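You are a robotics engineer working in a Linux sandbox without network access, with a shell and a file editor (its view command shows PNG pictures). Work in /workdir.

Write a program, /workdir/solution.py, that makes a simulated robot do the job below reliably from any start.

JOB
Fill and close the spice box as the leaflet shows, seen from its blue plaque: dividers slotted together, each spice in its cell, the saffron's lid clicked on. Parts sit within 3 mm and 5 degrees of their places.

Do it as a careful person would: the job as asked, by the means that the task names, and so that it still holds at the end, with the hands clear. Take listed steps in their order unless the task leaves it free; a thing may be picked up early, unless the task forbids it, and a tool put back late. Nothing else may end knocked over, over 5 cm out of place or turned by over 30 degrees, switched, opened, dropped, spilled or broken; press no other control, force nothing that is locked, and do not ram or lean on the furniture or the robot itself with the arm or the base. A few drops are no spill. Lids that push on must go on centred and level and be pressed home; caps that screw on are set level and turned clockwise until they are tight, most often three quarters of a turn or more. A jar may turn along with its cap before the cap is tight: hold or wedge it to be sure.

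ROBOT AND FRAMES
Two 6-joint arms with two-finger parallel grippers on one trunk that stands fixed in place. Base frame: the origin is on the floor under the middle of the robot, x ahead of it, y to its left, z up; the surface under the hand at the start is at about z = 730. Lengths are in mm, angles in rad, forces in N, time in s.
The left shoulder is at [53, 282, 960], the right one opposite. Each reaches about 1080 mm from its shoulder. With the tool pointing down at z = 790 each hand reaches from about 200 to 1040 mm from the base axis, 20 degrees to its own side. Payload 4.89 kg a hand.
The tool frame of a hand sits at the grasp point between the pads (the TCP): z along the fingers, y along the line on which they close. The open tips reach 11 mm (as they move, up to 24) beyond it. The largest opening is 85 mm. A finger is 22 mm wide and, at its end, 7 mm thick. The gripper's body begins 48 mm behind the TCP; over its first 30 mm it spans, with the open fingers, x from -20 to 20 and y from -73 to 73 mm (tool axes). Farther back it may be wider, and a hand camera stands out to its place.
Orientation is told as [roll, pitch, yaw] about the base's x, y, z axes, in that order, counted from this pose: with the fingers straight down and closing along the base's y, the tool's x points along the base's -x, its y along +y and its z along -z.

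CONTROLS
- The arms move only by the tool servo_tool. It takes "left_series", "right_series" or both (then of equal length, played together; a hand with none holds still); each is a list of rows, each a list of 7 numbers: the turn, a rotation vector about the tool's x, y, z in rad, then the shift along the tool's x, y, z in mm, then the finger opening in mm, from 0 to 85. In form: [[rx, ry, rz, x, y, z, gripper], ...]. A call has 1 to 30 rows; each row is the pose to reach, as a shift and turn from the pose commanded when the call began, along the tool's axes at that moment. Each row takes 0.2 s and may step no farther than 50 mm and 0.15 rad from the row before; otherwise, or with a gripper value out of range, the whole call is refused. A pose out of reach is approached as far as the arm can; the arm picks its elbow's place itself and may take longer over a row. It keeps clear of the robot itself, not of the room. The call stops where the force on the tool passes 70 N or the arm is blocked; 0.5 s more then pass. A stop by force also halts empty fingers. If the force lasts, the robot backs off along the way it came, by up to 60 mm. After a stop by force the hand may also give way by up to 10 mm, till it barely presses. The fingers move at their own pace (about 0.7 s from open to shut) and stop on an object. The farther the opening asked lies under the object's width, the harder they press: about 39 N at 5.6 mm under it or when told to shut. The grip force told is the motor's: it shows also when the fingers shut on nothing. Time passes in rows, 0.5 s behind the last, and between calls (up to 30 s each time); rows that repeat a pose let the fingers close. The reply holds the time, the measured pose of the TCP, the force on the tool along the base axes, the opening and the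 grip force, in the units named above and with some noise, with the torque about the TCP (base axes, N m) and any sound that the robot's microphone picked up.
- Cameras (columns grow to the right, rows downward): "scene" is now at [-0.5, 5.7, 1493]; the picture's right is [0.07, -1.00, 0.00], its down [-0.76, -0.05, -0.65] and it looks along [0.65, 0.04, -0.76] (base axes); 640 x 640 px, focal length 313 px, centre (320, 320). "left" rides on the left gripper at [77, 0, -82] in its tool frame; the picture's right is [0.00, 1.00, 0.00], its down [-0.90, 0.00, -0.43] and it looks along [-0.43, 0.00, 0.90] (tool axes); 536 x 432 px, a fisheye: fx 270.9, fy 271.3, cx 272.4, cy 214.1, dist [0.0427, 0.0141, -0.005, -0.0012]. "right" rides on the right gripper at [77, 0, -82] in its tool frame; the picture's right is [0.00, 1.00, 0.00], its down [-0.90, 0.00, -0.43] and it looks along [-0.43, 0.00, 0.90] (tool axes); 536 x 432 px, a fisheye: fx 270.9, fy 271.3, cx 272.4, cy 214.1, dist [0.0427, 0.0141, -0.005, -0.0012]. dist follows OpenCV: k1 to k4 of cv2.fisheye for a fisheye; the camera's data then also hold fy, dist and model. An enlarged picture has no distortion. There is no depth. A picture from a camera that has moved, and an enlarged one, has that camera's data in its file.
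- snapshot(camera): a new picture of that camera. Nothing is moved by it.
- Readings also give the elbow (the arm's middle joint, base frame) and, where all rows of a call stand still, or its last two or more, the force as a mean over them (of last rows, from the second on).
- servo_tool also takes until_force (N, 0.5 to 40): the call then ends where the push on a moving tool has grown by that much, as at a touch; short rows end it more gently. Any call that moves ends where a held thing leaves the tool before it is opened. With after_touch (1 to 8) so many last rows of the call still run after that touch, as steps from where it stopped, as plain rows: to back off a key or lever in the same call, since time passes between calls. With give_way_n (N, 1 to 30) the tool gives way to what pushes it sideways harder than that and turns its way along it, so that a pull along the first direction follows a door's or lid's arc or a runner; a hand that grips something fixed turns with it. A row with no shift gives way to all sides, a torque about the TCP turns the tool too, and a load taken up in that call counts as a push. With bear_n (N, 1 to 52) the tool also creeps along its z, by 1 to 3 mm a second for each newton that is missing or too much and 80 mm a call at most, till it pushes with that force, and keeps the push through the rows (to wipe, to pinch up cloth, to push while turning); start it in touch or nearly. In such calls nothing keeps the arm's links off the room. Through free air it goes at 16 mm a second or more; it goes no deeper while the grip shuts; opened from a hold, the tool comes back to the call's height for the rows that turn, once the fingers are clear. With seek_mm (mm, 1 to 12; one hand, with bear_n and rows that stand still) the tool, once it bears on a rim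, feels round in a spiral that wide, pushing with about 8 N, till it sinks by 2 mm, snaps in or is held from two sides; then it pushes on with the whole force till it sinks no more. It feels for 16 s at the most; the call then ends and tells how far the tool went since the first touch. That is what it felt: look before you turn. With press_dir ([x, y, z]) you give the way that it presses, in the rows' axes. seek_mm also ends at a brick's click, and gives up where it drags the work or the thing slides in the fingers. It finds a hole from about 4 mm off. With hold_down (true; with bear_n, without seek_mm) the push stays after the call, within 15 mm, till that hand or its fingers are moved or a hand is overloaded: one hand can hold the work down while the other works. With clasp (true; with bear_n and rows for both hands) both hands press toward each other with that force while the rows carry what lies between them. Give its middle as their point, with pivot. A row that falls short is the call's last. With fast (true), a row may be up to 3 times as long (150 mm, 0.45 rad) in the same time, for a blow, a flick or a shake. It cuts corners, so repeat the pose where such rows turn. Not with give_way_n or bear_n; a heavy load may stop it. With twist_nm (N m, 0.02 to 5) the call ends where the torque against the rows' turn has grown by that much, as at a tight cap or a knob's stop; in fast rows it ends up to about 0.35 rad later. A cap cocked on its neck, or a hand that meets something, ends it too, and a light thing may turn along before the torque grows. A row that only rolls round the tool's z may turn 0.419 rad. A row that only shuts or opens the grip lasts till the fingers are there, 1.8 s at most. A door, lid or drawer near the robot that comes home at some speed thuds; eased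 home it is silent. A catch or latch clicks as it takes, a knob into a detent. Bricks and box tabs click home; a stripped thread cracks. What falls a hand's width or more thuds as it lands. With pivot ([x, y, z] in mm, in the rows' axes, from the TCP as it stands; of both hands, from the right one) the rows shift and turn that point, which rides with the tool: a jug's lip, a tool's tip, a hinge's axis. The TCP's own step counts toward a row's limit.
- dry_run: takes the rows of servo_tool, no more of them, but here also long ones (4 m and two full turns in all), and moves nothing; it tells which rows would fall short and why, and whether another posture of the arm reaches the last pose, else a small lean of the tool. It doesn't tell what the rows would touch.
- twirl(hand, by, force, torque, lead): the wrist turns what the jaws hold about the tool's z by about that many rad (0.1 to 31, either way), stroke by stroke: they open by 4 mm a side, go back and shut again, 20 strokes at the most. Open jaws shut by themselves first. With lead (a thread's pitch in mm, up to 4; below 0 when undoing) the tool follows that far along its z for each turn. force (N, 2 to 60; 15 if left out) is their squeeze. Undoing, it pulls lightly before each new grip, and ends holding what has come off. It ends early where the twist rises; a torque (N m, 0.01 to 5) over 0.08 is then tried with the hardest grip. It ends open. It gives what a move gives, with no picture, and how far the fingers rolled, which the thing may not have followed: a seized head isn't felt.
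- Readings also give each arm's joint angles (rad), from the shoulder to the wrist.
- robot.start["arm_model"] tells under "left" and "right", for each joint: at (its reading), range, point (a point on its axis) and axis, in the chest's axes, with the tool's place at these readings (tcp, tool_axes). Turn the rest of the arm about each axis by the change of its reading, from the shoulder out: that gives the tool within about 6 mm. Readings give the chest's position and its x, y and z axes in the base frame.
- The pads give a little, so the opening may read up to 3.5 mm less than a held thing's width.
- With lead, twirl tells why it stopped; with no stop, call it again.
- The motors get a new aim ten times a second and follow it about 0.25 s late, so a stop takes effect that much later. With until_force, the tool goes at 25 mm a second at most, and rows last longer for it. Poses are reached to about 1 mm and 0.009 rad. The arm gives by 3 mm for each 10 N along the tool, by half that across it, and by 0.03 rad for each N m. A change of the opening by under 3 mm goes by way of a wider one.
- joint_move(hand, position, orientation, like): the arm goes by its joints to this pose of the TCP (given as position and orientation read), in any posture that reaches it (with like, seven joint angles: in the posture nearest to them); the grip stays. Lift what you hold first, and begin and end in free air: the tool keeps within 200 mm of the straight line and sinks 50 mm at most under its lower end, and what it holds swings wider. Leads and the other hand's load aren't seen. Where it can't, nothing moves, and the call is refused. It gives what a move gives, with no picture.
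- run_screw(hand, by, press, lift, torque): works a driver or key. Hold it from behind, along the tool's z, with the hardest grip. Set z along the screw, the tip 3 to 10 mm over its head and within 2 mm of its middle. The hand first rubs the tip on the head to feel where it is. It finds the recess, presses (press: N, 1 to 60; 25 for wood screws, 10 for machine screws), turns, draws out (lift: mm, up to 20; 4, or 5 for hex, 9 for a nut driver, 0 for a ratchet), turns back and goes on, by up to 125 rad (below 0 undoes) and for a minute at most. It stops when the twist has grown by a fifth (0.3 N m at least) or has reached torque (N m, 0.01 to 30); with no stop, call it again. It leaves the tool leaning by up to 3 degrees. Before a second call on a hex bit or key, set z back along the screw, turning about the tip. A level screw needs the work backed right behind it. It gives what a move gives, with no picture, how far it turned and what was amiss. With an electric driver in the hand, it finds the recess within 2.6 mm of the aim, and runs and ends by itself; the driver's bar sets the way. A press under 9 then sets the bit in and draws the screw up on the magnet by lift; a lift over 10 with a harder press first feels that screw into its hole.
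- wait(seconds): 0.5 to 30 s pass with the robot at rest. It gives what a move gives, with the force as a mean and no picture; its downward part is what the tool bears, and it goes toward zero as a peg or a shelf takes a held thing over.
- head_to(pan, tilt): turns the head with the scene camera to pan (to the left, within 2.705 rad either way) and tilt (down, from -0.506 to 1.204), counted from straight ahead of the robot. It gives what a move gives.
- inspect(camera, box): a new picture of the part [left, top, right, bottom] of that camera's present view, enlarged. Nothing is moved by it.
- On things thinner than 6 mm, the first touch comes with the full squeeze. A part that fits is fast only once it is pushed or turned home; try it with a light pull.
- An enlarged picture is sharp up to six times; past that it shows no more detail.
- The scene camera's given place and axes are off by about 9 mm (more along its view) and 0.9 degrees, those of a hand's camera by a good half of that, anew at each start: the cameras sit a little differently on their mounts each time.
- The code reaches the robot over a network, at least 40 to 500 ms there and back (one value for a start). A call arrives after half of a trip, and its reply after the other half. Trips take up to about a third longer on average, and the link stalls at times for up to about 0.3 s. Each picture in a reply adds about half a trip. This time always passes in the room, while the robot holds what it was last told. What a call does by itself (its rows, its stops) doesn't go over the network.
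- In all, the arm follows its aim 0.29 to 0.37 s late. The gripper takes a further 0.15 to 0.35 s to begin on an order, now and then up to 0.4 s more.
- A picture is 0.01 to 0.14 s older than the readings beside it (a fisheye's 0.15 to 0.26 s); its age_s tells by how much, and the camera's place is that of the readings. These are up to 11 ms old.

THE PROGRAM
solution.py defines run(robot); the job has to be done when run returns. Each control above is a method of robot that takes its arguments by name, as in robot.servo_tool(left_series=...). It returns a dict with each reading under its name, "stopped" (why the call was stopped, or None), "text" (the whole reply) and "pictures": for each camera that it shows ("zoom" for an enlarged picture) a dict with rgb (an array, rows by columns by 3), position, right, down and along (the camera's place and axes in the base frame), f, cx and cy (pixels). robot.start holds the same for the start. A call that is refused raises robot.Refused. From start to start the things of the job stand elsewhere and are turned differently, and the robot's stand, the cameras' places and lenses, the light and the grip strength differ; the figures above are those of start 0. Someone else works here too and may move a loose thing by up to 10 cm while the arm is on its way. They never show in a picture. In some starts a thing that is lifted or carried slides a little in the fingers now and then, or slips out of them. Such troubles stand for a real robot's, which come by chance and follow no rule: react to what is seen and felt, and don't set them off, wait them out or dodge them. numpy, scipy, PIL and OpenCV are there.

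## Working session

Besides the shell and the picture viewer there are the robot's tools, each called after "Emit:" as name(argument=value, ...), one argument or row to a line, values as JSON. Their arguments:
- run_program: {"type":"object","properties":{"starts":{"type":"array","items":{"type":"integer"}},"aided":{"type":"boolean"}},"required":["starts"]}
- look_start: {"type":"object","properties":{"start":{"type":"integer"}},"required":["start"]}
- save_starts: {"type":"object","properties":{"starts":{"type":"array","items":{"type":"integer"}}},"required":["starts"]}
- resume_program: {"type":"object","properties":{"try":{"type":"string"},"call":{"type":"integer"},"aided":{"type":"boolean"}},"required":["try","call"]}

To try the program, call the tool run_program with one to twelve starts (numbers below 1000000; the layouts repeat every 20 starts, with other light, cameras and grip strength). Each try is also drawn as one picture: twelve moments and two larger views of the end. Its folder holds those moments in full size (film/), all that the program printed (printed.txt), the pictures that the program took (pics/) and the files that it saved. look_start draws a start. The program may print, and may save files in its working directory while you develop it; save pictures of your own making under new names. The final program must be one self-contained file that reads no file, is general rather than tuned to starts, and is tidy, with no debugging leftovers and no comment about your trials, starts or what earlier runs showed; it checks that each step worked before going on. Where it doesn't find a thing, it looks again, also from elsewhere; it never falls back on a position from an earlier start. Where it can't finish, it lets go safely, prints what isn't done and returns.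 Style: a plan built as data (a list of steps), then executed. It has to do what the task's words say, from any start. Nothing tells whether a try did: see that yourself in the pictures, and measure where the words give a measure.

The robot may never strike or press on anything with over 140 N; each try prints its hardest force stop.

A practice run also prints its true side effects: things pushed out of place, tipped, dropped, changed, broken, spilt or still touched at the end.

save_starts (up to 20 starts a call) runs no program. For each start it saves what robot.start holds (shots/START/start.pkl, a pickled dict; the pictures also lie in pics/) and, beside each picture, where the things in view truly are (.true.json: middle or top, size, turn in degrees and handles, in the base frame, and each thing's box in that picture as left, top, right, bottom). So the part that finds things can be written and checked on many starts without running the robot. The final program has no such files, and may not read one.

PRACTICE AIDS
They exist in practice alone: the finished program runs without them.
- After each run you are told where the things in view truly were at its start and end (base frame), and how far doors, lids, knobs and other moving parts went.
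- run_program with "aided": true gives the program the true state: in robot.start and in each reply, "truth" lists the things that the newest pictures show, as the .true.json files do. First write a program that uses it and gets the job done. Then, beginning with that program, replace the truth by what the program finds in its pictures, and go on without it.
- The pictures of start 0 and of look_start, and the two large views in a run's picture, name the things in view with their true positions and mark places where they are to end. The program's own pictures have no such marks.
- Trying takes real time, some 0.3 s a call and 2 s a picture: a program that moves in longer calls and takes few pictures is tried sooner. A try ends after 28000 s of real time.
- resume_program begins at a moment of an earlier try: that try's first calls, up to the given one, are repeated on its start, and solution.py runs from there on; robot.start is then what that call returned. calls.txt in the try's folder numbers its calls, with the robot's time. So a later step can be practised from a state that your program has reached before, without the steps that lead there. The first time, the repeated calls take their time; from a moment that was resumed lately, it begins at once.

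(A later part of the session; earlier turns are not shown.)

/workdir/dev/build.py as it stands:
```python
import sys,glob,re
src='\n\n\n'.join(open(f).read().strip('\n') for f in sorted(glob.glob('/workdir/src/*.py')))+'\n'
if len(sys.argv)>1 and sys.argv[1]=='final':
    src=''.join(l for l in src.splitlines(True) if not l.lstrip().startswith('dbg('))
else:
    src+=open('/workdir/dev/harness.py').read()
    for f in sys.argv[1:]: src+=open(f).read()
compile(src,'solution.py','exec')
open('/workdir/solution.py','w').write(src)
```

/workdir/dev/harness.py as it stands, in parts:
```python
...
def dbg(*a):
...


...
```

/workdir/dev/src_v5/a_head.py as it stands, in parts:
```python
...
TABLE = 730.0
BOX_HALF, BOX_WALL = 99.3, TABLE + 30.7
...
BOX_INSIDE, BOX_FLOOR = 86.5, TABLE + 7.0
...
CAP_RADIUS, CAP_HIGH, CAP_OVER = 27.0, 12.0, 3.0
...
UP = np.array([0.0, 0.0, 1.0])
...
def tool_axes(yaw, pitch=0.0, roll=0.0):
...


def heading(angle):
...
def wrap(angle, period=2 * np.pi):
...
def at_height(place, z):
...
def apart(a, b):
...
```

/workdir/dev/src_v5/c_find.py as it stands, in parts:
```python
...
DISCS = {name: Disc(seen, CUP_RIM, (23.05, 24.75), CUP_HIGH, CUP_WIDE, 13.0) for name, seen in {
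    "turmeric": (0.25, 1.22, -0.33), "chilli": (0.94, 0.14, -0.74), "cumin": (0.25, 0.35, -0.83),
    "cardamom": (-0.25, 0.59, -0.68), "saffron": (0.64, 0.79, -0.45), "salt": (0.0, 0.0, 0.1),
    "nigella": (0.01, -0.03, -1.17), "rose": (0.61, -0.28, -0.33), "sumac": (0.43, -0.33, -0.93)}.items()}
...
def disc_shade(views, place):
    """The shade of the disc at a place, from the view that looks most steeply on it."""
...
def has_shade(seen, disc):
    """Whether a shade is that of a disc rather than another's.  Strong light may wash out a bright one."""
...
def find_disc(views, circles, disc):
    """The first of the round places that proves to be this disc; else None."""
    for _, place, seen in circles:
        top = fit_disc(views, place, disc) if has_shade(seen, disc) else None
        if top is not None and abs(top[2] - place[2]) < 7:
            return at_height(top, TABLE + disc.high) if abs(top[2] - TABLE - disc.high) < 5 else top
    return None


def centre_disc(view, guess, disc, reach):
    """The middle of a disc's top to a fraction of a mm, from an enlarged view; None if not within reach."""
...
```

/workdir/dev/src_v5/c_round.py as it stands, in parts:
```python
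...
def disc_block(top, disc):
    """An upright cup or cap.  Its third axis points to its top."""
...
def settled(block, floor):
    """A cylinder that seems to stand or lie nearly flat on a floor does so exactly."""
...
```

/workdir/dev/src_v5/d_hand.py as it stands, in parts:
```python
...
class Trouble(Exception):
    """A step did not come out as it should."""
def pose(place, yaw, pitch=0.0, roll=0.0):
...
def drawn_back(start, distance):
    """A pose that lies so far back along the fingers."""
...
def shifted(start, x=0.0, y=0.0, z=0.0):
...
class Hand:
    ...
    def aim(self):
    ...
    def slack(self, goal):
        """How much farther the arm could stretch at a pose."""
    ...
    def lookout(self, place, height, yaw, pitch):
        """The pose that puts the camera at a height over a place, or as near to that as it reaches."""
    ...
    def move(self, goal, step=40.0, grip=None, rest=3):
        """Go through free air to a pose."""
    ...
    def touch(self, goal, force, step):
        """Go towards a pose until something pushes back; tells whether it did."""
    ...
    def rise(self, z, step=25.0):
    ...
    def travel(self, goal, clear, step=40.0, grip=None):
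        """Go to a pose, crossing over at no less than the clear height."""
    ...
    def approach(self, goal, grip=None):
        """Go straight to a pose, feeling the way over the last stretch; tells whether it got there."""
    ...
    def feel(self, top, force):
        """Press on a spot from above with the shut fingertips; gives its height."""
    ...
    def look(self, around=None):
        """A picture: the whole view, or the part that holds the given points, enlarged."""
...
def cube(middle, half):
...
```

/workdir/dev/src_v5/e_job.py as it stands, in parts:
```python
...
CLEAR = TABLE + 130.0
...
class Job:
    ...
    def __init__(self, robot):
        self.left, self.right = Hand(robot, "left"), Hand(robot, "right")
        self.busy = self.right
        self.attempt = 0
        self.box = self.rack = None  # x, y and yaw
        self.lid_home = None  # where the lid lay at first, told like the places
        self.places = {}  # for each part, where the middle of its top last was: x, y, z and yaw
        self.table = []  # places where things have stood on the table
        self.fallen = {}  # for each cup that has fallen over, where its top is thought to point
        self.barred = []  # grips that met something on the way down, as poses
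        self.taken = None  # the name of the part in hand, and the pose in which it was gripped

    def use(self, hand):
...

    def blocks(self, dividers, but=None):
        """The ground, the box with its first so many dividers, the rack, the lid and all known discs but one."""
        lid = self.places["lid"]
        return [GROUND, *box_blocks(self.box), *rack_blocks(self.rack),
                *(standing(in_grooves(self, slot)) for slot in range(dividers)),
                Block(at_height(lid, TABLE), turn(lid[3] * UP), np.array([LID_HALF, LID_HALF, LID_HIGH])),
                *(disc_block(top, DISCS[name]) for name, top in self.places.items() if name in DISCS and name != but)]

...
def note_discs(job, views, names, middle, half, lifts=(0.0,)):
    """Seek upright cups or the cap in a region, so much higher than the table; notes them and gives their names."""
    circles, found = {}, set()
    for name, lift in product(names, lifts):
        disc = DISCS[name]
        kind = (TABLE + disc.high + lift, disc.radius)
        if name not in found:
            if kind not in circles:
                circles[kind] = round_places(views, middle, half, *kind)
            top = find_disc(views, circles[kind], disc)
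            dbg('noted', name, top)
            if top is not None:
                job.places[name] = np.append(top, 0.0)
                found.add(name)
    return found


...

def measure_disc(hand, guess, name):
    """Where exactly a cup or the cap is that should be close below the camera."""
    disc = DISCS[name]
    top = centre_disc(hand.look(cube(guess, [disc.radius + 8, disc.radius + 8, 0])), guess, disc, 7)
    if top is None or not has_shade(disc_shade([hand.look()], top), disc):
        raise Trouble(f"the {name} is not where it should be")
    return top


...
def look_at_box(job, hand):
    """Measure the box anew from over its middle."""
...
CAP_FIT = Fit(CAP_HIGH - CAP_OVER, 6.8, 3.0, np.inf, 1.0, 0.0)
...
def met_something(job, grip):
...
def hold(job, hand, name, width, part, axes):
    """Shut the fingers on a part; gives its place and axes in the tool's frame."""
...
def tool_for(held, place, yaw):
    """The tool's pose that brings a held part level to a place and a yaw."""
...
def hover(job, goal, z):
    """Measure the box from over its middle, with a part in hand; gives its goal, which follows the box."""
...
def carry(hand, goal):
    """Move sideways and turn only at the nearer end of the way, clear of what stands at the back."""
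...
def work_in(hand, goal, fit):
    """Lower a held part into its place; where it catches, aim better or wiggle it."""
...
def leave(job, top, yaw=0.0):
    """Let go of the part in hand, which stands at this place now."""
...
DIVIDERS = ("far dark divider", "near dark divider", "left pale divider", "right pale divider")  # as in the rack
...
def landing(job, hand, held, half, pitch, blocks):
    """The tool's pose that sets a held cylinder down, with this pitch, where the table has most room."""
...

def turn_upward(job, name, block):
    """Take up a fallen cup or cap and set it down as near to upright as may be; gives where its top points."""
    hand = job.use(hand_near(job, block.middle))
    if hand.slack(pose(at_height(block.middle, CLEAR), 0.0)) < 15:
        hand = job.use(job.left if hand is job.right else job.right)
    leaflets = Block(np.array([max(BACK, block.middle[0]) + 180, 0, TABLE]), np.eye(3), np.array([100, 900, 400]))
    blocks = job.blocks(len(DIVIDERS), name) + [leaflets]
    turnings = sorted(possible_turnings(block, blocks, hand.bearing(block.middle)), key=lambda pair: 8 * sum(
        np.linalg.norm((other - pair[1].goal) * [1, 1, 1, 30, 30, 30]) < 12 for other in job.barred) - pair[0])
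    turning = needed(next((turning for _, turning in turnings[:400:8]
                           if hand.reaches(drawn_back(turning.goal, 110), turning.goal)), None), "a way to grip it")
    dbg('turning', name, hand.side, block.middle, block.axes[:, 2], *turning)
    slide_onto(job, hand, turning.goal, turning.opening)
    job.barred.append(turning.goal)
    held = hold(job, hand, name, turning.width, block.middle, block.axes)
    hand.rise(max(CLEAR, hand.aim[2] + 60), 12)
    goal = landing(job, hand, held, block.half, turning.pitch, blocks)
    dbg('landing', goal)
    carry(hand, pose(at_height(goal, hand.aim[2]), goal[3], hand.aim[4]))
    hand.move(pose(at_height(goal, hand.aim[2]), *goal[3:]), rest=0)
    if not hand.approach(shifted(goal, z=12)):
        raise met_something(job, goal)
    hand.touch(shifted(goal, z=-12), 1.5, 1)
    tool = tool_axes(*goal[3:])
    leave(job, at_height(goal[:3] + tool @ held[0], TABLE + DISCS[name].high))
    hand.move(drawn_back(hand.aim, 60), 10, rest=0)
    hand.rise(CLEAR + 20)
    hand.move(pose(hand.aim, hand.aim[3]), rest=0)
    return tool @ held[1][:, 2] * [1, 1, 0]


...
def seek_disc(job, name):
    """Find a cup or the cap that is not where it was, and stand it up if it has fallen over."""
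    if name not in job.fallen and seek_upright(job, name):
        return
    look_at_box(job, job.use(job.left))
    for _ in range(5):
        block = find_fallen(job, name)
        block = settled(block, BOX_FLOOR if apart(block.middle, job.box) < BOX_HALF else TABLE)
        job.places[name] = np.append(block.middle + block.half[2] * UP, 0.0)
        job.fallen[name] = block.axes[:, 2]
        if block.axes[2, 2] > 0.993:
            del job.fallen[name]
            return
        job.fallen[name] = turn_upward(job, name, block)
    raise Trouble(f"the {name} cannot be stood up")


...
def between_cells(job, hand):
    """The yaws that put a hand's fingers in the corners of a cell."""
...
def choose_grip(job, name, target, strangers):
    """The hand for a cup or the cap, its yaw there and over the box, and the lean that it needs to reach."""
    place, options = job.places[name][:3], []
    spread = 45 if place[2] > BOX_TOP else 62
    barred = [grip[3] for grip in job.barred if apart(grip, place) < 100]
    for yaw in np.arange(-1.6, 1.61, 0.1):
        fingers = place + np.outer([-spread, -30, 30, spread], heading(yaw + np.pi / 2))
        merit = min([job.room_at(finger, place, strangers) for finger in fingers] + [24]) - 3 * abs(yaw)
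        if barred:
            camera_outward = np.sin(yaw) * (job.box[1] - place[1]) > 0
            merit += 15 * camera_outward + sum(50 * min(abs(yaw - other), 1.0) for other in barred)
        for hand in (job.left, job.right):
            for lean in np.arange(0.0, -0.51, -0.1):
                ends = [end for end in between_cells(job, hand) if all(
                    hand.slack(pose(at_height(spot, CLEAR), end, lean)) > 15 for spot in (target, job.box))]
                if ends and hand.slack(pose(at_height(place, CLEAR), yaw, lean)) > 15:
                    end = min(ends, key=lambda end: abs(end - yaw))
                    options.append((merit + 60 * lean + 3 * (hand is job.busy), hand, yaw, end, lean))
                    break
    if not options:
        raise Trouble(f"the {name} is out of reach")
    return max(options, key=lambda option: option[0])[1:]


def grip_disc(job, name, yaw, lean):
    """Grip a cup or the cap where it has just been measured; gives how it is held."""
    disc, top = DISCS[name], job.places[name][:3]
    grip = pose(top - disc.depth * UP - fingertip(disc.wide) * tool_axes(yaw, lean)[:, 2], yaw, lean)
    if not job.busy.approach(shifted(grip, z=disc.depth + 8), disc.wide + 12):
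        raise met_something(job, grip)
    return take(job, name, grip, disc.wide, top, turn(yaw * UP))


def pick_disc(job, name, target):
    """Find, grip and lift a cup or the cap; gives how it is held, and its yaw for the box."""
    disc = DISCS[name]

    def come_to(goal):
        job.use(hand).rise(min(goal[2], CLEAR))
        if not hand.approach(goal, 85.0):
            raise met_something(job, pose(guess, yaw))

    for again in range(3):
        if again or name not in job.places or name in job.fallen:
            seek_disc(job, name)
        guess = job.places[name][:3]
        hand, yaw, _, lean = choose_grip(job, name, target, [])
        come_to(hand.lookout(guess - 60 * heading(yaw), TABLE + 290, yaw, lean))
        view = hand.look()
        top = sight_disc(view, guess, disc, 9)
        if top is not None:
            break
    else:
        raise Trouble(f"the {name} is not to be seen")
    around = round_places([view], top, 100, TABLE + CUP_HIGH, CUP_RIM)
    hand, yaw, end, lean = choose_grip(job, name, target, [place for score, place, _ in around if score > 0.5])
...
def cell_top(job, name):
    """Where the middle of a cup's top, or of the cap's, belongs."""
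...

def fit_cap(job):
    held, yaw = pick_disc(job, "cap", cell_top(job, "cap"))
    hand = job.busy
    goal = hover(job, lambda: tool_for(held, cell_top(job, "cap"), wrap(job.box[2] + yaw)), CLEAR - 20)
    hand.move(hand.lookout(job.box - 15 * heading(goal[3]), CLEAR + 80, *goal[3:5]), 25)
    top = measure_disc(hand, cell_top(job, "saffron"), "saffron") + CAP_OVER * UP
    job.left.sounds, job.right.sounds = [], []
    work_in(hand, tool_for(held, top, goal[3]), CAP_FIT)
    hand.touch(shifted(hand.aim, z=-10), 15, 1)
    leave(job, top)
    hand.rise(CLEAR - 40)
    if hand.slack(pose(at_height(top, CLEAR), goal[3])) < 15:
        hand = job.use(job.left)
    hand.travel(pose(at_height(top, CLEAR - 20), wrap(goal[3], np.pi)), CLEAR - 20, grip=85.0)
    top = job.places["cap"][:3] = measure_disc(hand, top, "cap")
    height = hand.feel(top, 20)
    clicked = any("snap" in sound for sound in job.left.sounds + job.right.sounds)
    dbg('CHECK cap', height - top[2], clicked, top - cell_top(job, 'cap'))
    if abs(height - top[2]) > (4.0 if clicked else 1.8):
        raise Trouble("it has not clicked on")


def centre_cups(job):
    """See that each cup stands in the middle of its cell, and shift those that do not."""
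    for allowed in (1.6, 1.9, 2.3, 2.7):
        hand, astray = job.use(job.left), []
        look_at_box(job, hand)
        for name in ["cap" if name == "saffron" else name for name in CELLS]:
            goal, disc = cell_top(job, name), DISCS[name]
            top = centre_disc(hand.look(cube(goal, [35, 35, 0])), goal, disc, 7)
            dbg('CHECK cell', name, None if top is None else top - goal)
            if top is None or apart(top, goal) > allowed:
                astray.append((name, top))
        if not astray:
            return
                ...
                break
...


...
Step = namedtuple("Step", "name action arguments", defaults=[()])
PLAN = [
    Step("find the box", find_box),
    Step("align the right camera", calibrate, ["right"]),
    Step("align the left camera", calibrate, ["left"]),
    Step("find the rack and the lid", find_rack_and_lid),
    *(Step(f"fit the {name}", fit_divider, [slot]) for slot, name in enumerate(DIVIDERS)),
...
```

View /workdir/tmp/m.png

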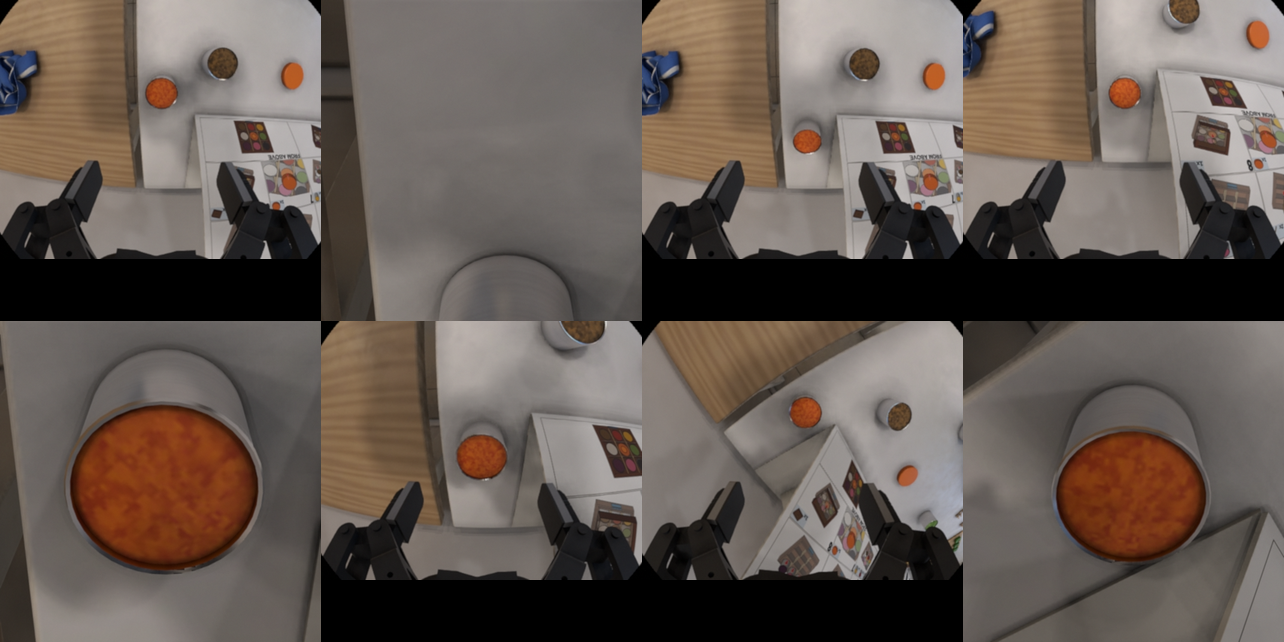

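```bash
cd /workdir && python3 - <<'E'
def sub(p,a,b):
    s=open(p).read(); assert s.count(a)==1,(p,a,s.count(a)); open(p,'w').write(s.replace(a,b))
F='src/c_find.py'; J='src/e_job.py'
sub(F,'''        if top is not None and abs(top[2] - place[2]) < 7:
            return at_height(top, TABLE + disc.high) if abs(top[2] - TABLE - disc.high) < 5 else top
''','''        if top is not None and -9 < top[2] - place[2] < 7:
            return top
''')
sub(J,'''    def blocks(self, dividers, but=None):
''','''    def floor_under(self, place):
        return BOX_FLOOR if apart(place, self.box) < BOX_HALF else TABLE

    def blocks(self, dividers, but=None):
''')
sub(J,'''                job.places[name] = np.append(top, 0.0)
                found.add(name)
''','''                job.places[name] = np.array([*top[:2], job.floor_under(top) + disc.high, 0.0])
                found.add(name)
''')
sub(J,"settled(block, BOX_FLOOR if apart(block.middle, job.box) < BOX_HALF else TABLE)","settled(block, job.floor_under(block.middle))")
sub(J,'''def measure_disc(hand, guess, name):
    """Where exactly a cup or the cap is that should be close below the camera."""
    disc = DISCS[name]
    top = centre_disc(hand.look(cube(guess, [disc.radius + 8, disc.radius + 8, 0])), guess, disc, 7)
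    if top is None or not has_shade(disc_shade([hand.look()], top), disc):
''','''def measure_disc(hand, guess, name):
    """Where exactly a cup or the cap is that should be close below the camera.  The glossy cap is told by its size."""
    disc = DISCS[name]
    top = centre_disc(hand.look(cube(guess, [disc.radius + 8, disc.radius + 8, 0])), guess, disc, 7)
    if top is None or not (name == "cap" or has_shade(disc_shade([hand.look()], top), disc)):
''')
sub(J,'''def turn_upward(job, name, block):
''','''def lay_down(job, name, held, pitch, blocks):
    """Lift the cup or cap in hand, and let go of it on a free part of the table; gives where its top points."""
    hand = job.busy
    hand.rise(max(CLEAR, hand.aim[2] + 60), 12)
    goal = landing(job, hand, held, disc_block(UP, DISCS[name]).half, pitch, blocks)
    dbg('landing', goal)
    carry(hand, pose(at_height(goal, hand.aim[2]), goal[3], hand.aim[4]))
    hand.move(pose(at_height(goal, hand.aim[2]), *goal[3:]), rest=0)
    if not hand.approach(shifted(goal, z=12)):
        raise met_something(job, goal)
    hand.touch(shifted(goal, z=-12), 1.5, 1)
    tool = tool_axes(*goal[3:])
    leave(job, at_height(goal[:3] + tool @ held[0], TABLE + DISCS[name].high))
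    hand.move(drawn_back(hand.aim, 60), 10, rest=0)
    hand.rise(CLEAR + 20)
    hand.move(pose(hand.aim, hand.aim[3]), rest=0)
    return tool @ held[1][:, 2] * [1, 1, 0]


def turn_upward(job, name, block):
''')
sub(J,'''    held = hold(job, hand, name, turning.width, block.middle, block.axes)
    hand.rise(max(CLEAR, hand.aim[2] + 60), 12)
    goal = landing(job, hand, held, block.half, turning.pitch, blocks)
    dbg('landing', goal)
    carry(hand, pose(at_height(goal, hand.aim[2]), goal[3], hand.aim[4]))
    hand.move(pose(at_height(goal, hand.aim[2]), *goal[3:]), rest=0)
    if not hand.approach(shifted(goal, z=12)):
        raise met_something(job, goal)
    hand.touch(shifted(goal, z=-12), 1.5, 1)
    tool = tool_axes(*goal[3:])
    leave(job, at_height(goal[:3] + tool @ held[0], TABLE + DISCS[name].high))
    hand.move(drawn_back(hand.aim, 60), 10, rest=0)
    hand.rise(CLEAR + 20)
    hand.move(pose(hand.aim, hand.aim[3]), rest=0)
    return tool @ held[1][:, 2] * [1, 1, 0]
''','''    held = hold(job, hand, name, turning.width, block.middle, block.axes)
    return lay_down(job, name, held, turning.pitch, blocks)
''')
sub(J,'''    for yaw in np.arange(-1.6, 1.61, 0.1):
        fingers''','''    corners = wrap(job.box[2] + np.array([1, 3]) * np.pi / 4, np.pi)
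    for yaw in corners if apart(place, job.box) < BOX_HALF else np.arange(-1.6, 1.61, 0.1):
        fingers''')
sub(J,'''def grip_disc(job, name, yaw, lean):
    """Grip a cup or the cap where it has just been measured; gives how it is held."""
''','''def grip_disc(job, name, yaw, lean, play=12):
    """Grip a cup or the cap at its place, coming down with so much play; gives how it is held."""
''')
sub(J,"disc.wide + 12):\n        raise met_something(job, grip)","disc.wide + play):\n        raise met_something(job, grip)")
sub(J,'''    for again in range(3):
        if again or name not in job.places or name in job.fallen:''','''    for again, back in enumerate((60, 100, 20)):
        if again or name not in job.places or name in job.fallen:''')
sub(J,"hand.lookout(guess - 60 * heading(yaw), TABLE + 290, yaw, lean)","hand.lookout(guess - back * heading(yaw), TABLE + 290, yaw, lean)")
s=open(J).read()
a=s.index('def fit_cap(job):'); b=s.index('def centre_cups(job):')
s=s[:a]+'''def put_cap_on(job):
    held, yaw = pick_disc(job, "cap", cell_top(job, "cap"))
    hand = job.busy
    goal = hover(job, lambda: tool_for(held, cell_top(job, "cap"), wrap(job.box[2] + yaw)), CLEAR - 20)
    hand.move(hand.lookout(job.box - 15 * heading(goal[3]), CLEAR + 80, *goal[3:5]), 25)
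    top = measure_disc(hand, cell_top(job, "saffron"), "saffron") + CAP_OVER * UP
    job.left.sounds, job.right.sounds = [], []
    work_in(hand, tool_for(held, top, goal[3]), CAP_FIT)
    hand.touch(shifted(hand.aim, z=-10), 15, 1)
    leave(job, top)
    hand.rise(CLEAR - 40)


def press_cap(job):
    """Press the cap home with the fingertips; tells whether it sits as low as it should then."""
    hand, top, yaw = job.busy, job.places["cap"][:3].copy(), wrap(job.busy.aim[3], np.pi)
    if hand.slack(pose(at_height(top, CLEAR), yaw)) < 15:
        hand = job.use(job.left)
    hand.travel(pose(at_height(top, CLEAR - 20), yaw), CLEAR - 20, grip=85.0)
    try:
        top = job.places["cap"][:3] = measure_disc(hand, top, "cap")
    except Trouble as trouble:
        print(f"  pressing it home: {trouble}")
    height = hand.feel(top, 20)
    clicked = any("snap" in sound for sound in job.left.sounds + job.right.sounds)
    dbg('CHECK cap', height - top[2], clicked, top - cell_top(job, 'cap'))
    return abs(height - top[2]) < (4.0 if clicked else 1.8)


def take_cap_off(job):
    """Lift the cap off the cup on which it sits askew, and lay it flat on the table."""
    hand = job.use(job.left)
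    job.fallen["cap"] = UP
    look_at_box(job, hand)
    job.places["cap"][:3] = cell_top(job, "cap")
    yaw = min(between_cells(job, hand), key=abs)
    hand.travel(pose(at_height(job.box, CLEAR - 20), yaw), CLEAR - 20)
    lay_down(job, "cap", grip_disc(job, "cap", yaw, 0.0, 22), 0.0, job.blocks(len(DIVIDERS), "cap"))
    del job.fallen["cap"]


def fit_cap(job):
    put_cap_on(job)
    if not press_cap(job):
        take_cap_off(job)
        raise Trouble("it did not click on")


'''+s[b:]
open(J,'w').write(s)
E
grep -n "job.fallen" src/e_job.py; awk '/STEP click the saffron/{f=1} /STEP centre/{f=0} f' runs/035_start119/dbg.txt | cut -c1-170 | tail -32; head -3 dev/x_lid.py; grep -n "resume\|def run" dev/x_*.py | head
```

```text
601:                    return close.top_first(block, job.fallen.get(name, 0 * UP))
604:    return needed(close, f"the {name}").top_first(block, job.fallen.get(name, 0 * UP))
676:    if name not in job.fallen and seek_upright(job, name):
683:        job.fallen[name] = block.axes[:, 2]
685:            del job.fallen[name]
687:        job.fallen[name] = turn_upward(job, name, block)
743:        if again or name not in job.places or name in job.fallen:
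822:    job.fallen["cap"] = UP
828:    del job.fallen["cap"]
#462    play right 1 {} None [871.57 -4.49 830.43 -0.0040 -0.101 0.0050] -0.10 0.02 66.30 
#463    play right 13 {'until_force': 4} None [871.17 -3.994 770.43 -0.0040 -0.101 0.0050] 0.80 0.04 66.30 
#464    play right 2 {} None [870.77 -3.994 770.03 -0.0040 -0.101 0.0050] -0.30 -0.01 66.30 
#465    play right 3 {} None [871.77 -4.89 770.03 0.0070 -0.101 -0.0050] 0.10 0.01 66.30 
#466    play right 3 {} None [871.87 -4.99 770.03 -0.0040 -0.102 0.0050] -0.40 0.03 66.30 
#467    play right 5 {'until_force': 4} None [870.97 -5.09 752.83 -0.0040 -0.102 0.0050] -0.40 0.02 66.30 
#468    play right 5 {} None [870.97 -5.09 752.83 -0.0040 -0.102 0.0050] 1.00 -0.02 54.40 
#468 held cap [-1.487 -0.0709 11.04]
#469    play right 7 {} None [870.67 -4.99 825.83 -0.0040 -0.102 0.0050] 0.20 -0.01 54.40 
#470    play right 1 {} None [870.47 -4.79 838.53 -0.0040 -0.102 0.0030] -0.30 -0.02 54.40 
#471    play right 9 {} None [718.57 -5.39 839.73 -0.0040 -0.102 0.0030] 0.10 -0.02 54.40 
#472    play right 11 {} None [719.37 54.81 840.93 -0.775 -0.105 0.0090] 0.00 -0.01 54.40 
#473    square [719.70 53.09 0.0095] 0.64 21
#474    play right 8 {} None [767.84 5.43 866.29 -0.777 -0.105 0.0070] -0.20 0.04 54.40 
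#475    centre [719.70 53.09 783.00] [-0.800 1.300 0.0000] 0.97
#477    play right 7 {} None [716.16 56.51 866.18 -0.786 -0.100 0.0140] 0.50 0.01 54.40 
#478    play right 9 {} None [717.06 56.41 815.48 -0.786 -0.0990 0.0120] 0.10 -0.01 54.40 
#479    play right 15 {'until_force': 3.0} None [715.96 56.91 801.98 -0.786 -0.0990 0.0120] 0.50 0.01 54.40 
#480    play right 12 {'until_force': 4} stopped in row 8  touch [715.76 57.71 798.08 -0.786 -0.0990 0.0120] 1.60 -0.01 54.40 
#480 depth 1.24 off [-1.262 1.516 1.242 -0.0021 0.0030 0.0070]
#481    play right 11 {'until_force': 15} None [716.56 58.11 795.88 -0.787 -0.105 0.0140] 14.50 -0.08 54.40 (heard: snap)
#482    play right 5 {} None [716.66 58.11 795.88 -0.785 -0.105 0.0150] -0.70 0.02 65.70 
#483    play right 1 {} None [716.46 57.91 812.38 -0.785 -0.0990 0.0090] -0.80 0.02 65.70 
#484    play right 4 {} None [715.36 57.91 839.78 -0.785 -0.0990 0.0090] 0.30 0.01 65.70 
#485    play right 4 {} None [718.16 54.51 840.38 -0.777 -0.0020 0.0020] -0.10 -0.01 85.10 
#486    centre [718.90 54.39 786.00] [0.1000 2.200 0.0000] 0.96
#488    play right 4 {} None [718.18 56.68 826.75 -0.777 -0.0020 0.0020] 0.60 0.01 85.10 
#489    play right 5 {} None [718.18 56.58 826.85 -0.777 -0.0020 0.0020] -0.20 -0.01 0.00 
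#490    play right 24 {'until_force': 3} stopped in row 19 touch [718.28 56.28 811.35 -0.777 -0.0020 0.0020] 1.10 0.01 0.00 
#491    play right 11 {'until_force': 17} stopped in row 11 touch [719.18 56.68 811.25 -0.777 -0.0020 0.0020] 1.10 0.03 0.00 
#492    play right 1 {} None [718.78 55.18 825.55 -0.777 -0.0020 0.0020] 0.60 -0.01 0.00 
#492 CHECK cap 1.05 True [-0.700 3.500 0.0000]


# ---- experiment: lose the lid on its way
```

```bash
cd /workdir && python3 - <<'E'
def sub(p,a,b):
    s=open(p).read(); assert s.count(a)==1,(p,a,s.count(a)); open(p,'w').write(s.replace(a,b))
J='src/e_job.py'
sub(J,'''    try:
        top = job.places["cap"][:3] = measure_disc(hand, top, "cap")
    except Trouble as trouble:
        print(f"  pressing it home: {trouble}")
    height''','''    job.fallen["cap"] = UP
    top = job.places["cap"][:3] = measure_disc(hand, top, "cap")
    del job.fallen["cap"]
    height''')
sub(J,'''def fit_cap(job):
    put_cap_on(job)
''','''def fit_cap(job):
    seen = "cap" in job.places and "cap" not in job.fallen
    if not seen or np.linalg.norm(job.places["cap"][:3] - cell_top(job, "cap")) > 12:
        put_cap_on(job)
''')
sub(J,'''        self.fallen = {}  # for each cup that has fallen over, where its top is thought to point''','''        self.fallen = {}  # for each cup or cap that may have fallen over, where its top is thought to point''')
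E
cat > dev/x_cock.py <<'E'


# ---- experiment: set the cap on askew several times
_work_in = work_in
_COCK = []


def work_in(hand, goal, fit):
    if fit is CAP_FIT and _COCK:
        size, angle = _COCK.pop(0)
        dbg('COCK', size, angle)
        goal = shifted(goal, *size * heading(goal[3] + angle)[:2], 6.0)
    return _work_in(hand, goal, fit)


def arm(job):
    rng = np.random.default_rng(int(job.box[0] * 1000))
    _COCK.extend((rng.uniform(3.0, 7.5), rng.uniform(0, 2 * np.pi)) for _ in range(5))


PLAN.insert(-3, Step('arm', arm))
E
python3 dev/build.py dev/x_cock.py
```

```text
(no output)
```

Emit:
run_program(
  starts=[121,122,125,126,128,131],
  aided=false,
)

```text
start 121: the program ran to its end; ended at 1507 s after 740 calls; force stops 0; side effects: none; picture: runs/038_start121/film.png
truly, at the start (base frame, mm): spice box middle [658.0, 77.0, 748.0], turned -86.0 degrees; dark divider middle [601.0, 347.0, 750.0], turned -110.0 degrees; dark divider middle [629.0, 337.0, 750.0], turned -110.0 degrees; pale divider middle [657.0, 327.0, 750.0], turned -110.0 degrees; pale divider middle [686.0, 316.0, 750.0], turned -110.0 degrees; turmeric cup middle [490.0, -159.0, 753.0], turned 152.0 degrees; chilli cup middle [813.0, -126.0, 753.0], turned 100.0 degrees; cumin cup middle [728.0, -263.0, 753.0], turned -58.0 degrees; cardamom cup middle [630.0, -217.0, 753.0], turned 111.0 degrees; saffron cup middle [626.0, -93.0, 753.0], turned 96.0 degrees; salt cup middle [478.0, -68.0, 753.0], turned 153.0 degrees; nigella cup middle [497.0, 122.0, 753.0], turned -89.0 degrees; rose petal cup middle [421.0, -246.0, 753.0], turned -179.0 degrees; sumac cup middle [716.0, -134.0, 753.0], turned -180.0 degrees; spice box lid middle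 [864.0, 354.0, 761.0], turned -10.0 degrees; saffron cup lid middle [825.0, 69.0, 736.0], turned -67.0 degrees
truly, at the end (base frame, mm): spice box middle [656.0, 76.0, 748.0], turned -86.0 degrees; dark divider middle [686.0, 78.0, 752.0], turned 94.0 degrees; dark divider middle [626.0, 74.0, 752.0], turned 94.0 degrees; pale divider middle [654.0, 105.0, 752.0], turned -176.0 degrees; pale divider middle [659.0, 46.0, 752.0], turned -176.0 degrees; turmeric cup middle [592.0, 131.0, 760.0], turned 111.0 degrees; chilli cup middle [597.0, 72.0, 760.0], turned 59.0 degrees; cumin cup middle [602.0, 12.0, 760.0], turned -77.0 degrees; cardamom cup middle [651.0, 135.0, 760.0], turned 71.0 degrees; saffron cup middle [656.0, 76.0, 760.0], turned 64.0 degrees; salt cup middle [661.0, 17.0, 760.0], turned 118.0 degrees; nigella cup middle [711.0, 139.0, 760.0], turned -129.0 degrees; rose petal cup middle [715.0, 82.0, 760.0], turned 138.0 degrees; sumac cup middle [718.0, 23.0, 760.0], turned 140.0 degrees; spice box lid middle [657.0, 75.0, 791.0], turned 5.0 degrees; saffron cup lid middle [656.0, 76.0, 780.0], turned 103.0 degrees
put the cumin in its cell: the hand met something on its way down
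click the saffron's lid on: the fingers shut to 33 mm, not 54 mm
click the saffron's lid on: it did not click on
The box is filled and closed.

start 122: the program ran to its end; ended at 1726 s after 859 calls; force stops 0; side effects: none; picture: runs/038_start122/film.png
truly, at the start (base frame, mm): spice box middle [509.0, 26.0, 748.0], turned -119.0 degrees; dark divider middle [571.0, 335.0, 750.0], turned -106.0 degrees; dark divider middle [600.0, 327.0, 750.0], turned -106.0 degrees; pale divider middle [629.0, 318.0, 750.0], turned -106.0 degrees; pale divider middle [658.0, 310.0, 750.0], turned -106.0 degrees; turmeric cup middle [817.0, -175.0, 753.0], turned 34.0 degrees; chilli cup middle [777.0, -44.0, 753.0], turned 138.0 degrees; cumin cup middle [706.0, 68.0, 753.0], turned -34.0 degrees; cardamom cup middle [726.0, -129.0, 753.0], turned -1.0 degrees; saffron cup middle [786.0, 42.0, 753.0], turned 78.0 degrees; salt cup middle [629.0, -226.0, 753.0], turned -24.0 degrees; nigella cup middle [728.0, -199.0, 753.0], turned -13.0 degrees; rose petal cup middle [713.0, 169.0, 753.0], turned -144.0 degrees; sumac cup middle [441.0, -300.0, 753.0], turned -105.0 degrees; spice box lid middle [887.0, 358.0, 761.0], turned -81.0 degrees; saffron cup lid middle [835.0, 132.0, 736.0], turned -89.0 degrees
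truly, at the end (base frame, mm): spice box middle [507.0, 23.0, 748.0], turned -119.0 degrees; dark divider middle [534.0, 8.0, 752.0], turned -119.0 degrees; dark divider middle [481.0, 38.0, 752.0], turned -119.0 degrees; pale divider middle [522.0, 49.0, 752.0], turned 151.0 degrees; pale divider middle [493.0, -3.0, 752.0], turned 151.0 degrees; turmeric cup middle [484.0, 103.0, 760.0], turned 51.0 degrees; chilli cup middle [455.0, 51.0, 760.0], turned 154.0 degrees; cumin cup middle [426.0, 0.0, 760.0], turned -18.0 degrees; cardamom cup middle [536.0, 74.0, 760.0], turned 19.0 degrees; saffron cup middle [507.0, 23.0, 760.0], turned 76.0 degrees; salt cup middle [479.0, -28.0, 760.0], turned -13.0 degrees; nigella cup middle [587.0, 45.0, 760.0], turned 49.0 degrees; rose petal cup middle [558.0, -6.0, 760.0], turned -130.0 degrees; sumac cup middle [530.0, -57.0, 760.0], turned -88.0 degrees; spice box lid middle [507.0, 23.0, 791.0], turned -119.0 degrees; saffron cup lid middle [507.0, 23.0, 780.0], turned -89.0 degrees
click the saffron's lid on: the fingers shut to 39 mm, not 54 mm
click the saffron's lid on: the fingers shut to 47 mm, not 54 mm
click the saffron's lid on: the saffron is not where it should be
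click the saffron's lid on: the hand met something on its way down
click the saffron's lid on: the saffron is not where it should be
The box is filled and closed.

start 125: the program ran to its end; ended at 1514 s after 845 calls; force stops 0; side effects: none; picture: runs/038_start125/film.png
truly, at the start (base frame, mm): spice box middle [590.0, 115.0, 748.0], turned -94.0 degrees; dark divider middle [591.0, 365.0, 750.0], turned -75.0 degrees; dark divider middle [620.0, 373.0, 750.0], turned -75.0 degrees; pale divider middle [649.0, 380.0, 750.0], turned -75.0 degrees; pale divider middle [678.0, 388.0, 750.0], turned -75.0 degrees; turmeric cup middle [495.0, -160.0, 753.0], turned 11.0 degrees; chilli cup middle [764.0, -149.0, 753.0], turned -95.0 degrees; cumin cup middle [780.0, 54.0, 753.0], turned 134.0 degrees; cardamom cup middle [571.0, -146.0, 753.0], turned -180.0 degrees; saffron cup middle [974.0, -238.0, 753.0], turned 82.0 degrees; salt cup middle [516.0, -70.0, 753.0], turned 88.0 degrees; nigella cup middle [659.0, -251.0, 753.0], turned -129.0 degrees; rose petal cup middle [760.0, -60.0, 753.0], turned -82.0 degrees; sumac cup middle [836.0, -211.0, 753.0], turned 169.0 degrees; spice box lid middle [946.0, 397.0, 761.0], turned 160.0 degrees; saffron cup lid middle [754.0, 145.0, 736.0], turned -87.0 degrees
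truly, at the end (base frame, mm): spice box middle [589.0, 115.0, 748.0], turned -93.0 degrees; dark divider middle [619.0, 113.0, 752.0], turned 87.0 degrees; dark divider middle [560.0, 117.0, 752.0], turned 87.0 degrees; pale divider middle [591.0, 145.0, 752.0], turned -3.0 degrees; pale divider middle [588.0, 86.0, 752.0], turned -3.0 degrees; turmeric cup middle [533.0, 177.0, 760.0], turned 52.0 degrees; chilli cup middle [530.0, 119.0, 760.0], turned -54.0 degrees; cumin cup middle [527.0, 59.0, 760.0], turned 92.0 degrees; cardamom cup middle [593.0, 173.0, 760.0], turned -138.0 degrees; saffron cup middle [590.0, 114.0, 760.0], turned 123.0 degrees; salt cup middle [585.0, 55.0, 760.0], turned 129.0 degrees; nigella cup middle [652.0, 170.0, 760.0], turned -87.0 degrees; rose petal cup middle [648.0, 110.0, 760.0], turned -111.0 degrees; sumac cup middle [644.0, 52.0, 760.0], turned -150.0 degrees; spice box lid middle [589.0, 114.0, 791.0], turned 177.0 degrees; saffron cup lid middle [590.0, 114.0, 780.0], turned 49.0 degrees
click the saffron's lid on: the fingers shut to 35 mm, not 54 mm
click the saffron's lid on: it did not click on
click the saffron's lid on: it did not click on
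The box is filled and closed.

start 126: the program ran to its end; ended at 1765 s after 978 calls; force stops 0; side effects: none; picture: runs/038_start126/film.png
truly, at the start (base frame, mm): spice box middle [431.0, 189.0, 748.0], turned 3.0 degrees; dark divider middle [457.0, 423.0, 750.0], turned -73.0 degrees; dark divider middle [485.0, 432.0, 750.0], turned -73.0 degrees; pale divider middle [514.0, 441.0, 750.0], turned -73.0 degrees; pale divider middle [543.0, 449.0, 750.0], turned -73.0 degrees; turmeric cup middle [545.0, 15.0, 753.0], turned 145.0 degrees; chilli cup middle [446.0, 13.0, 753.0], turned 93.0 degrees; cumin cup middle [735.0, -137.0, 753.0], turned 9.0 degrees; cardamom cup middle [711.0, 250.0, 753.0], turned -5.0 degrees; saffron cup middle [784.0, -227.0, 753.0], turned 41.0 degrees; salt cup middle [635.0, 47.0, 753.0], turned 55.0 degrees; nigella cup middle [637.0, 154.0, 753.0], turned -71.0 degrees; rose petal cup middle [724.0, 124.0, 753.0], turned -9.0 degrees; sumac cup middle [491.0, -172.0, 753.0], turned -42.0 degrees; spice box lid middle [822.0, 437.0, 761.0], turned -130.0 degrees; saffron cup lid middle [740.0, 35.0, 736.0], turned 149.0 degrees
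truly, at the end (base frame, mm): spice box middle [430.0, 190.0, 748.0], turned 3.0 degrees; dark divider middle [428.0, 220.0, 752.0], turned 3.0 degrees; dark divider middle [431.0, 161.0, 752.0], turned 3.0 degrees; pale divider middle [400.0, 189.0, 752.0], turned -87.0 degrees; pale divider middle [459.0, 192.0, 752.0], turned -87.0 degrees; turmeric cup middle [374.0, 130.0, 760.0], turned 103.0 degrees; chilli cup middle [433.0, 131.0, 760.0], turned 51.0 degrees; cumin cup middle [491.0, 134.0, 760.0], turned -33.0 degrees; cardamom cup middle [372.0, 188.0, 760.0], turned -48.0 degrees; saffron cup middle [429.0, 191.0, 760.0], turned 86.0 degrees; salt cup middle [489.0, 194.0, 760.0], turned 103.0 degrees; nigella cup middle [369.0, 246.0, 760.0], turned -24.0 degrees; rose petal cup middle [426.0, 250.0, 760.0], turned 74.0 degrees; sumac cup middle [485.0, 252.0, 760.0], turned 6.0 degrees; spice box lid middle [431.0, 192.0, 791.0], turned -87.0 degrees; saffron cup lid middle [429.0, 191.0, 780.0], turned 60.0 degrees
click the saffron's lid on: it did not click on
click the saffron's lid on: it did not click on
click the saffron's lid on: it did not click on
click the saffron's lid on: the fingers shut to 45 mm, not 54 mm
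The box is filled and closed.

start 128: the program ran to its end; ended at 1517 s after 713 calls; force stops 0; side effects: none; picture: runs/038_start128/film.png
truly, at the start (base frame, mm): spice box middle [719.0, 120.0, 748.0], turned -90.0 degrees; dark divider middle [494.0, 386.0, 750.0], turned -127.0 degrees; dark divider middle [518.0, 368.0, 750.0], turned -127.0 degrees; pale divider middle [542.0, 350.0, 750.0], turned -127.0 degrees; pale divider middle [566.0, 332.0, 750.0], turned -127.0 degrees; turmeric cup middle [768.0, -185.0, 753.0], turned 133.0 degrees; chilli cup middle [529.0, 88.0, 753.0], turned -80.0 degrees; cumin cup middle [429.0, -169.0, 753.0], turned -31.0 degrees; cardamom cup middle [861.0, 135.0, 753.0], turned 174.0 degrees; saffron cup middle [876.0, -243.0, 753.0], turned -116.0 degrees; salt cup middle [674.0, -179.0, 753.0], turned -121.0 degrees; nigella cup middle [456.0, -58.0, 753.0], turned 0.0 degrees; rose petal cup middle [601.0, -58.0, 753.0], turned 119.0 degrees; sumac cup middle [844.0, -79.0, 753.0], turned 131.0 degrees; spice box lid middle [870.0, 363.0, 761.0], turned -80.0 degrees; saffron cup lid middle [871.0, 30.0, 736.0], turned 93.0 degrees
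truly, at the end (base frame, mm): spice box middle [719.0, 121.0, 748.0], turned -90.0 degrees; dark divider middle [749.0, 122.0, 752.0], turned 90.0 degrees; dark divider middle [689.0, 121.0, 752.0], turned 90.0 degrees; pale divider middle [719.0, 151.0, 752.0], turned -180.0 degrees; pale divider middle [719.0, 92.0, 752.0], turned -180.0 degrees; turmeric cup middle [659.0, 180.0, 760.0], turned 89.0 degrees; chilli cup middle [660.0, 122.0, 760.0], turned -124.0 degrees; cumin cup middle [661.0, 63.0, 760.0], turned -76.0 degrees; cardamom cup middle [719.0, 181.0, 760.0], turned 142.0 degrees; saffron cup middle [720.0, 121.0, 760.0], turned -163.0 degrees; salt cup middle [720.0, 63.0, 760.0], turned -166.0 degrees; nigella cup middle [779.0, 181.0, 760.0], turned -45.0 degrees; rose petal cup middle [777.0, 123.0, 760.0], turned 75.0 degrees; sumac cup middle [779.0, 63.0, 760.0], turned 86.0 degrees; spice box lid middle [720.0, 121.0, 791.0], turned -90.0 degrees; saffron cup lid middle [720.0, 121.0, 780.0], turned -77.0 degrees
click the saffron's lid on: it did not click on
The box is filled and closed.

start 131: the program ran to its end; ended at 2155 s after 1036 calls; force stops 0; side effects: none; picture: runs/038_start131/film.png
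truly, at the start (base frame, mm): spice box middle [608.0, 84.0, 748.0], turned -102.0 degrees; dark divider middle [513.0, 338.0, 750.0], turned -109.0 degrees; dark divider middle [542.0, 329.0, 750.0], turned -109.0 degrees; pale divider middle [570.0, 319.0, 750.0], turned -109.0 degrees; pale divider middle [598.0, 310.0, 750.0], turned -109.0 degrees; turmeric cup middle [566.0, -253.0, 753.0], turned 49.0 degrees; chilli cup middle [476.0, -259.0, 753.0], turned 60.0 degrees; cumin cup middle [650.0, -168.0, 753.0], turned -14.0 degrees; cardamom cup middle [362.0, -211.0, 753.0], turned 45.0 degrees; saffron cup middle [681.0, -90.0, 753.0], turned 177.0 degrees; salt cup middle [501.0, -163.0, 753.0], turned 165.0 degrees; nigella cup middle [405.0, -112.0, 753.0], turned -8.0 degrees; rose petal cup middle [347.0, 83.0, 753.0], turned 121.0 degrees; sumac cup middle [427.0, 56.0, 753.0], turned 89.0 degrees; spice box lid middle [776.0, 350.0, 761.0], turned -98.0 degrees; saffron cup lid middle [576.0, -129.0, 736.0], turned -88.0 degrees
truly, at the end (base frame, mm): spice box middle [606.0, 82.0, 748.0], turned -102.0 degrees; dark divider middle [636.0, 76.0, 752.0], turned -102.0 degrees; dark divider middle [578.0, 89.0, 752.0], turned -102.0 degrees; pale divider middle [613.0, 112.0, 752.0], turned 168.0 degrees; pale divider middle [601.0, 53.0, 752.0], turned 168.0 degrees; turmeric cup middle [560.0, 152.0, 760.0], turned 89.0 degrees; chilli cup middle [545.0, 94.0, 760.0], turned 89.0 degrees; cumin cup middle [536.0, 37.0, 760.0], turned 20.0 degrees; cardamom cup middle [619.0, 140.0, 760.0], turned 74.0 degrees; saffron cup middle [607.0, 85.0, 772.0], turned 48.0 degrees; salt cup middle [594.0, 23.0, 760.0], turned -161.0 degrees; nigella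 cup middle [676.0, 127.0, 760.0], turned 25.0 degrees; rose petal cup middle [667.0, 70.0, 760.0], turned 152.0 degrees; sumac cup middle [652.0, 12.0, 760.0], turned 122.0 degrees; spice box lid middle [776.0, 350.0, 761.0], turned -98.0 degrees; saffron cup lid middle [524.0, -97.0, 736.0], turned -165.0 degrees
put the saffron in its cell: the fingers shut to 0 mm, not 49 mm
click the saffron's lid on: the hand met something on its way down
  putting it back: it does not go in
click the saffron's lid on: it does not go in
click the saffron's lid on: it does not go in
click the saffron's lid on: it does not go in
  putting it back: the part slipped out of the fingers
click the saffron's lid on: it does not go in
click the saffron's lid on: it does not go in
click the saffron's lid on: it does not go in
click the saffron's lid on: it does not go in
click the saffron's lid on: it does not go in
click the saffron's lid on: it does not go in
  putting it back: it does not go in
Not done: click the saffron's lid on; centre the cups; close the box
```

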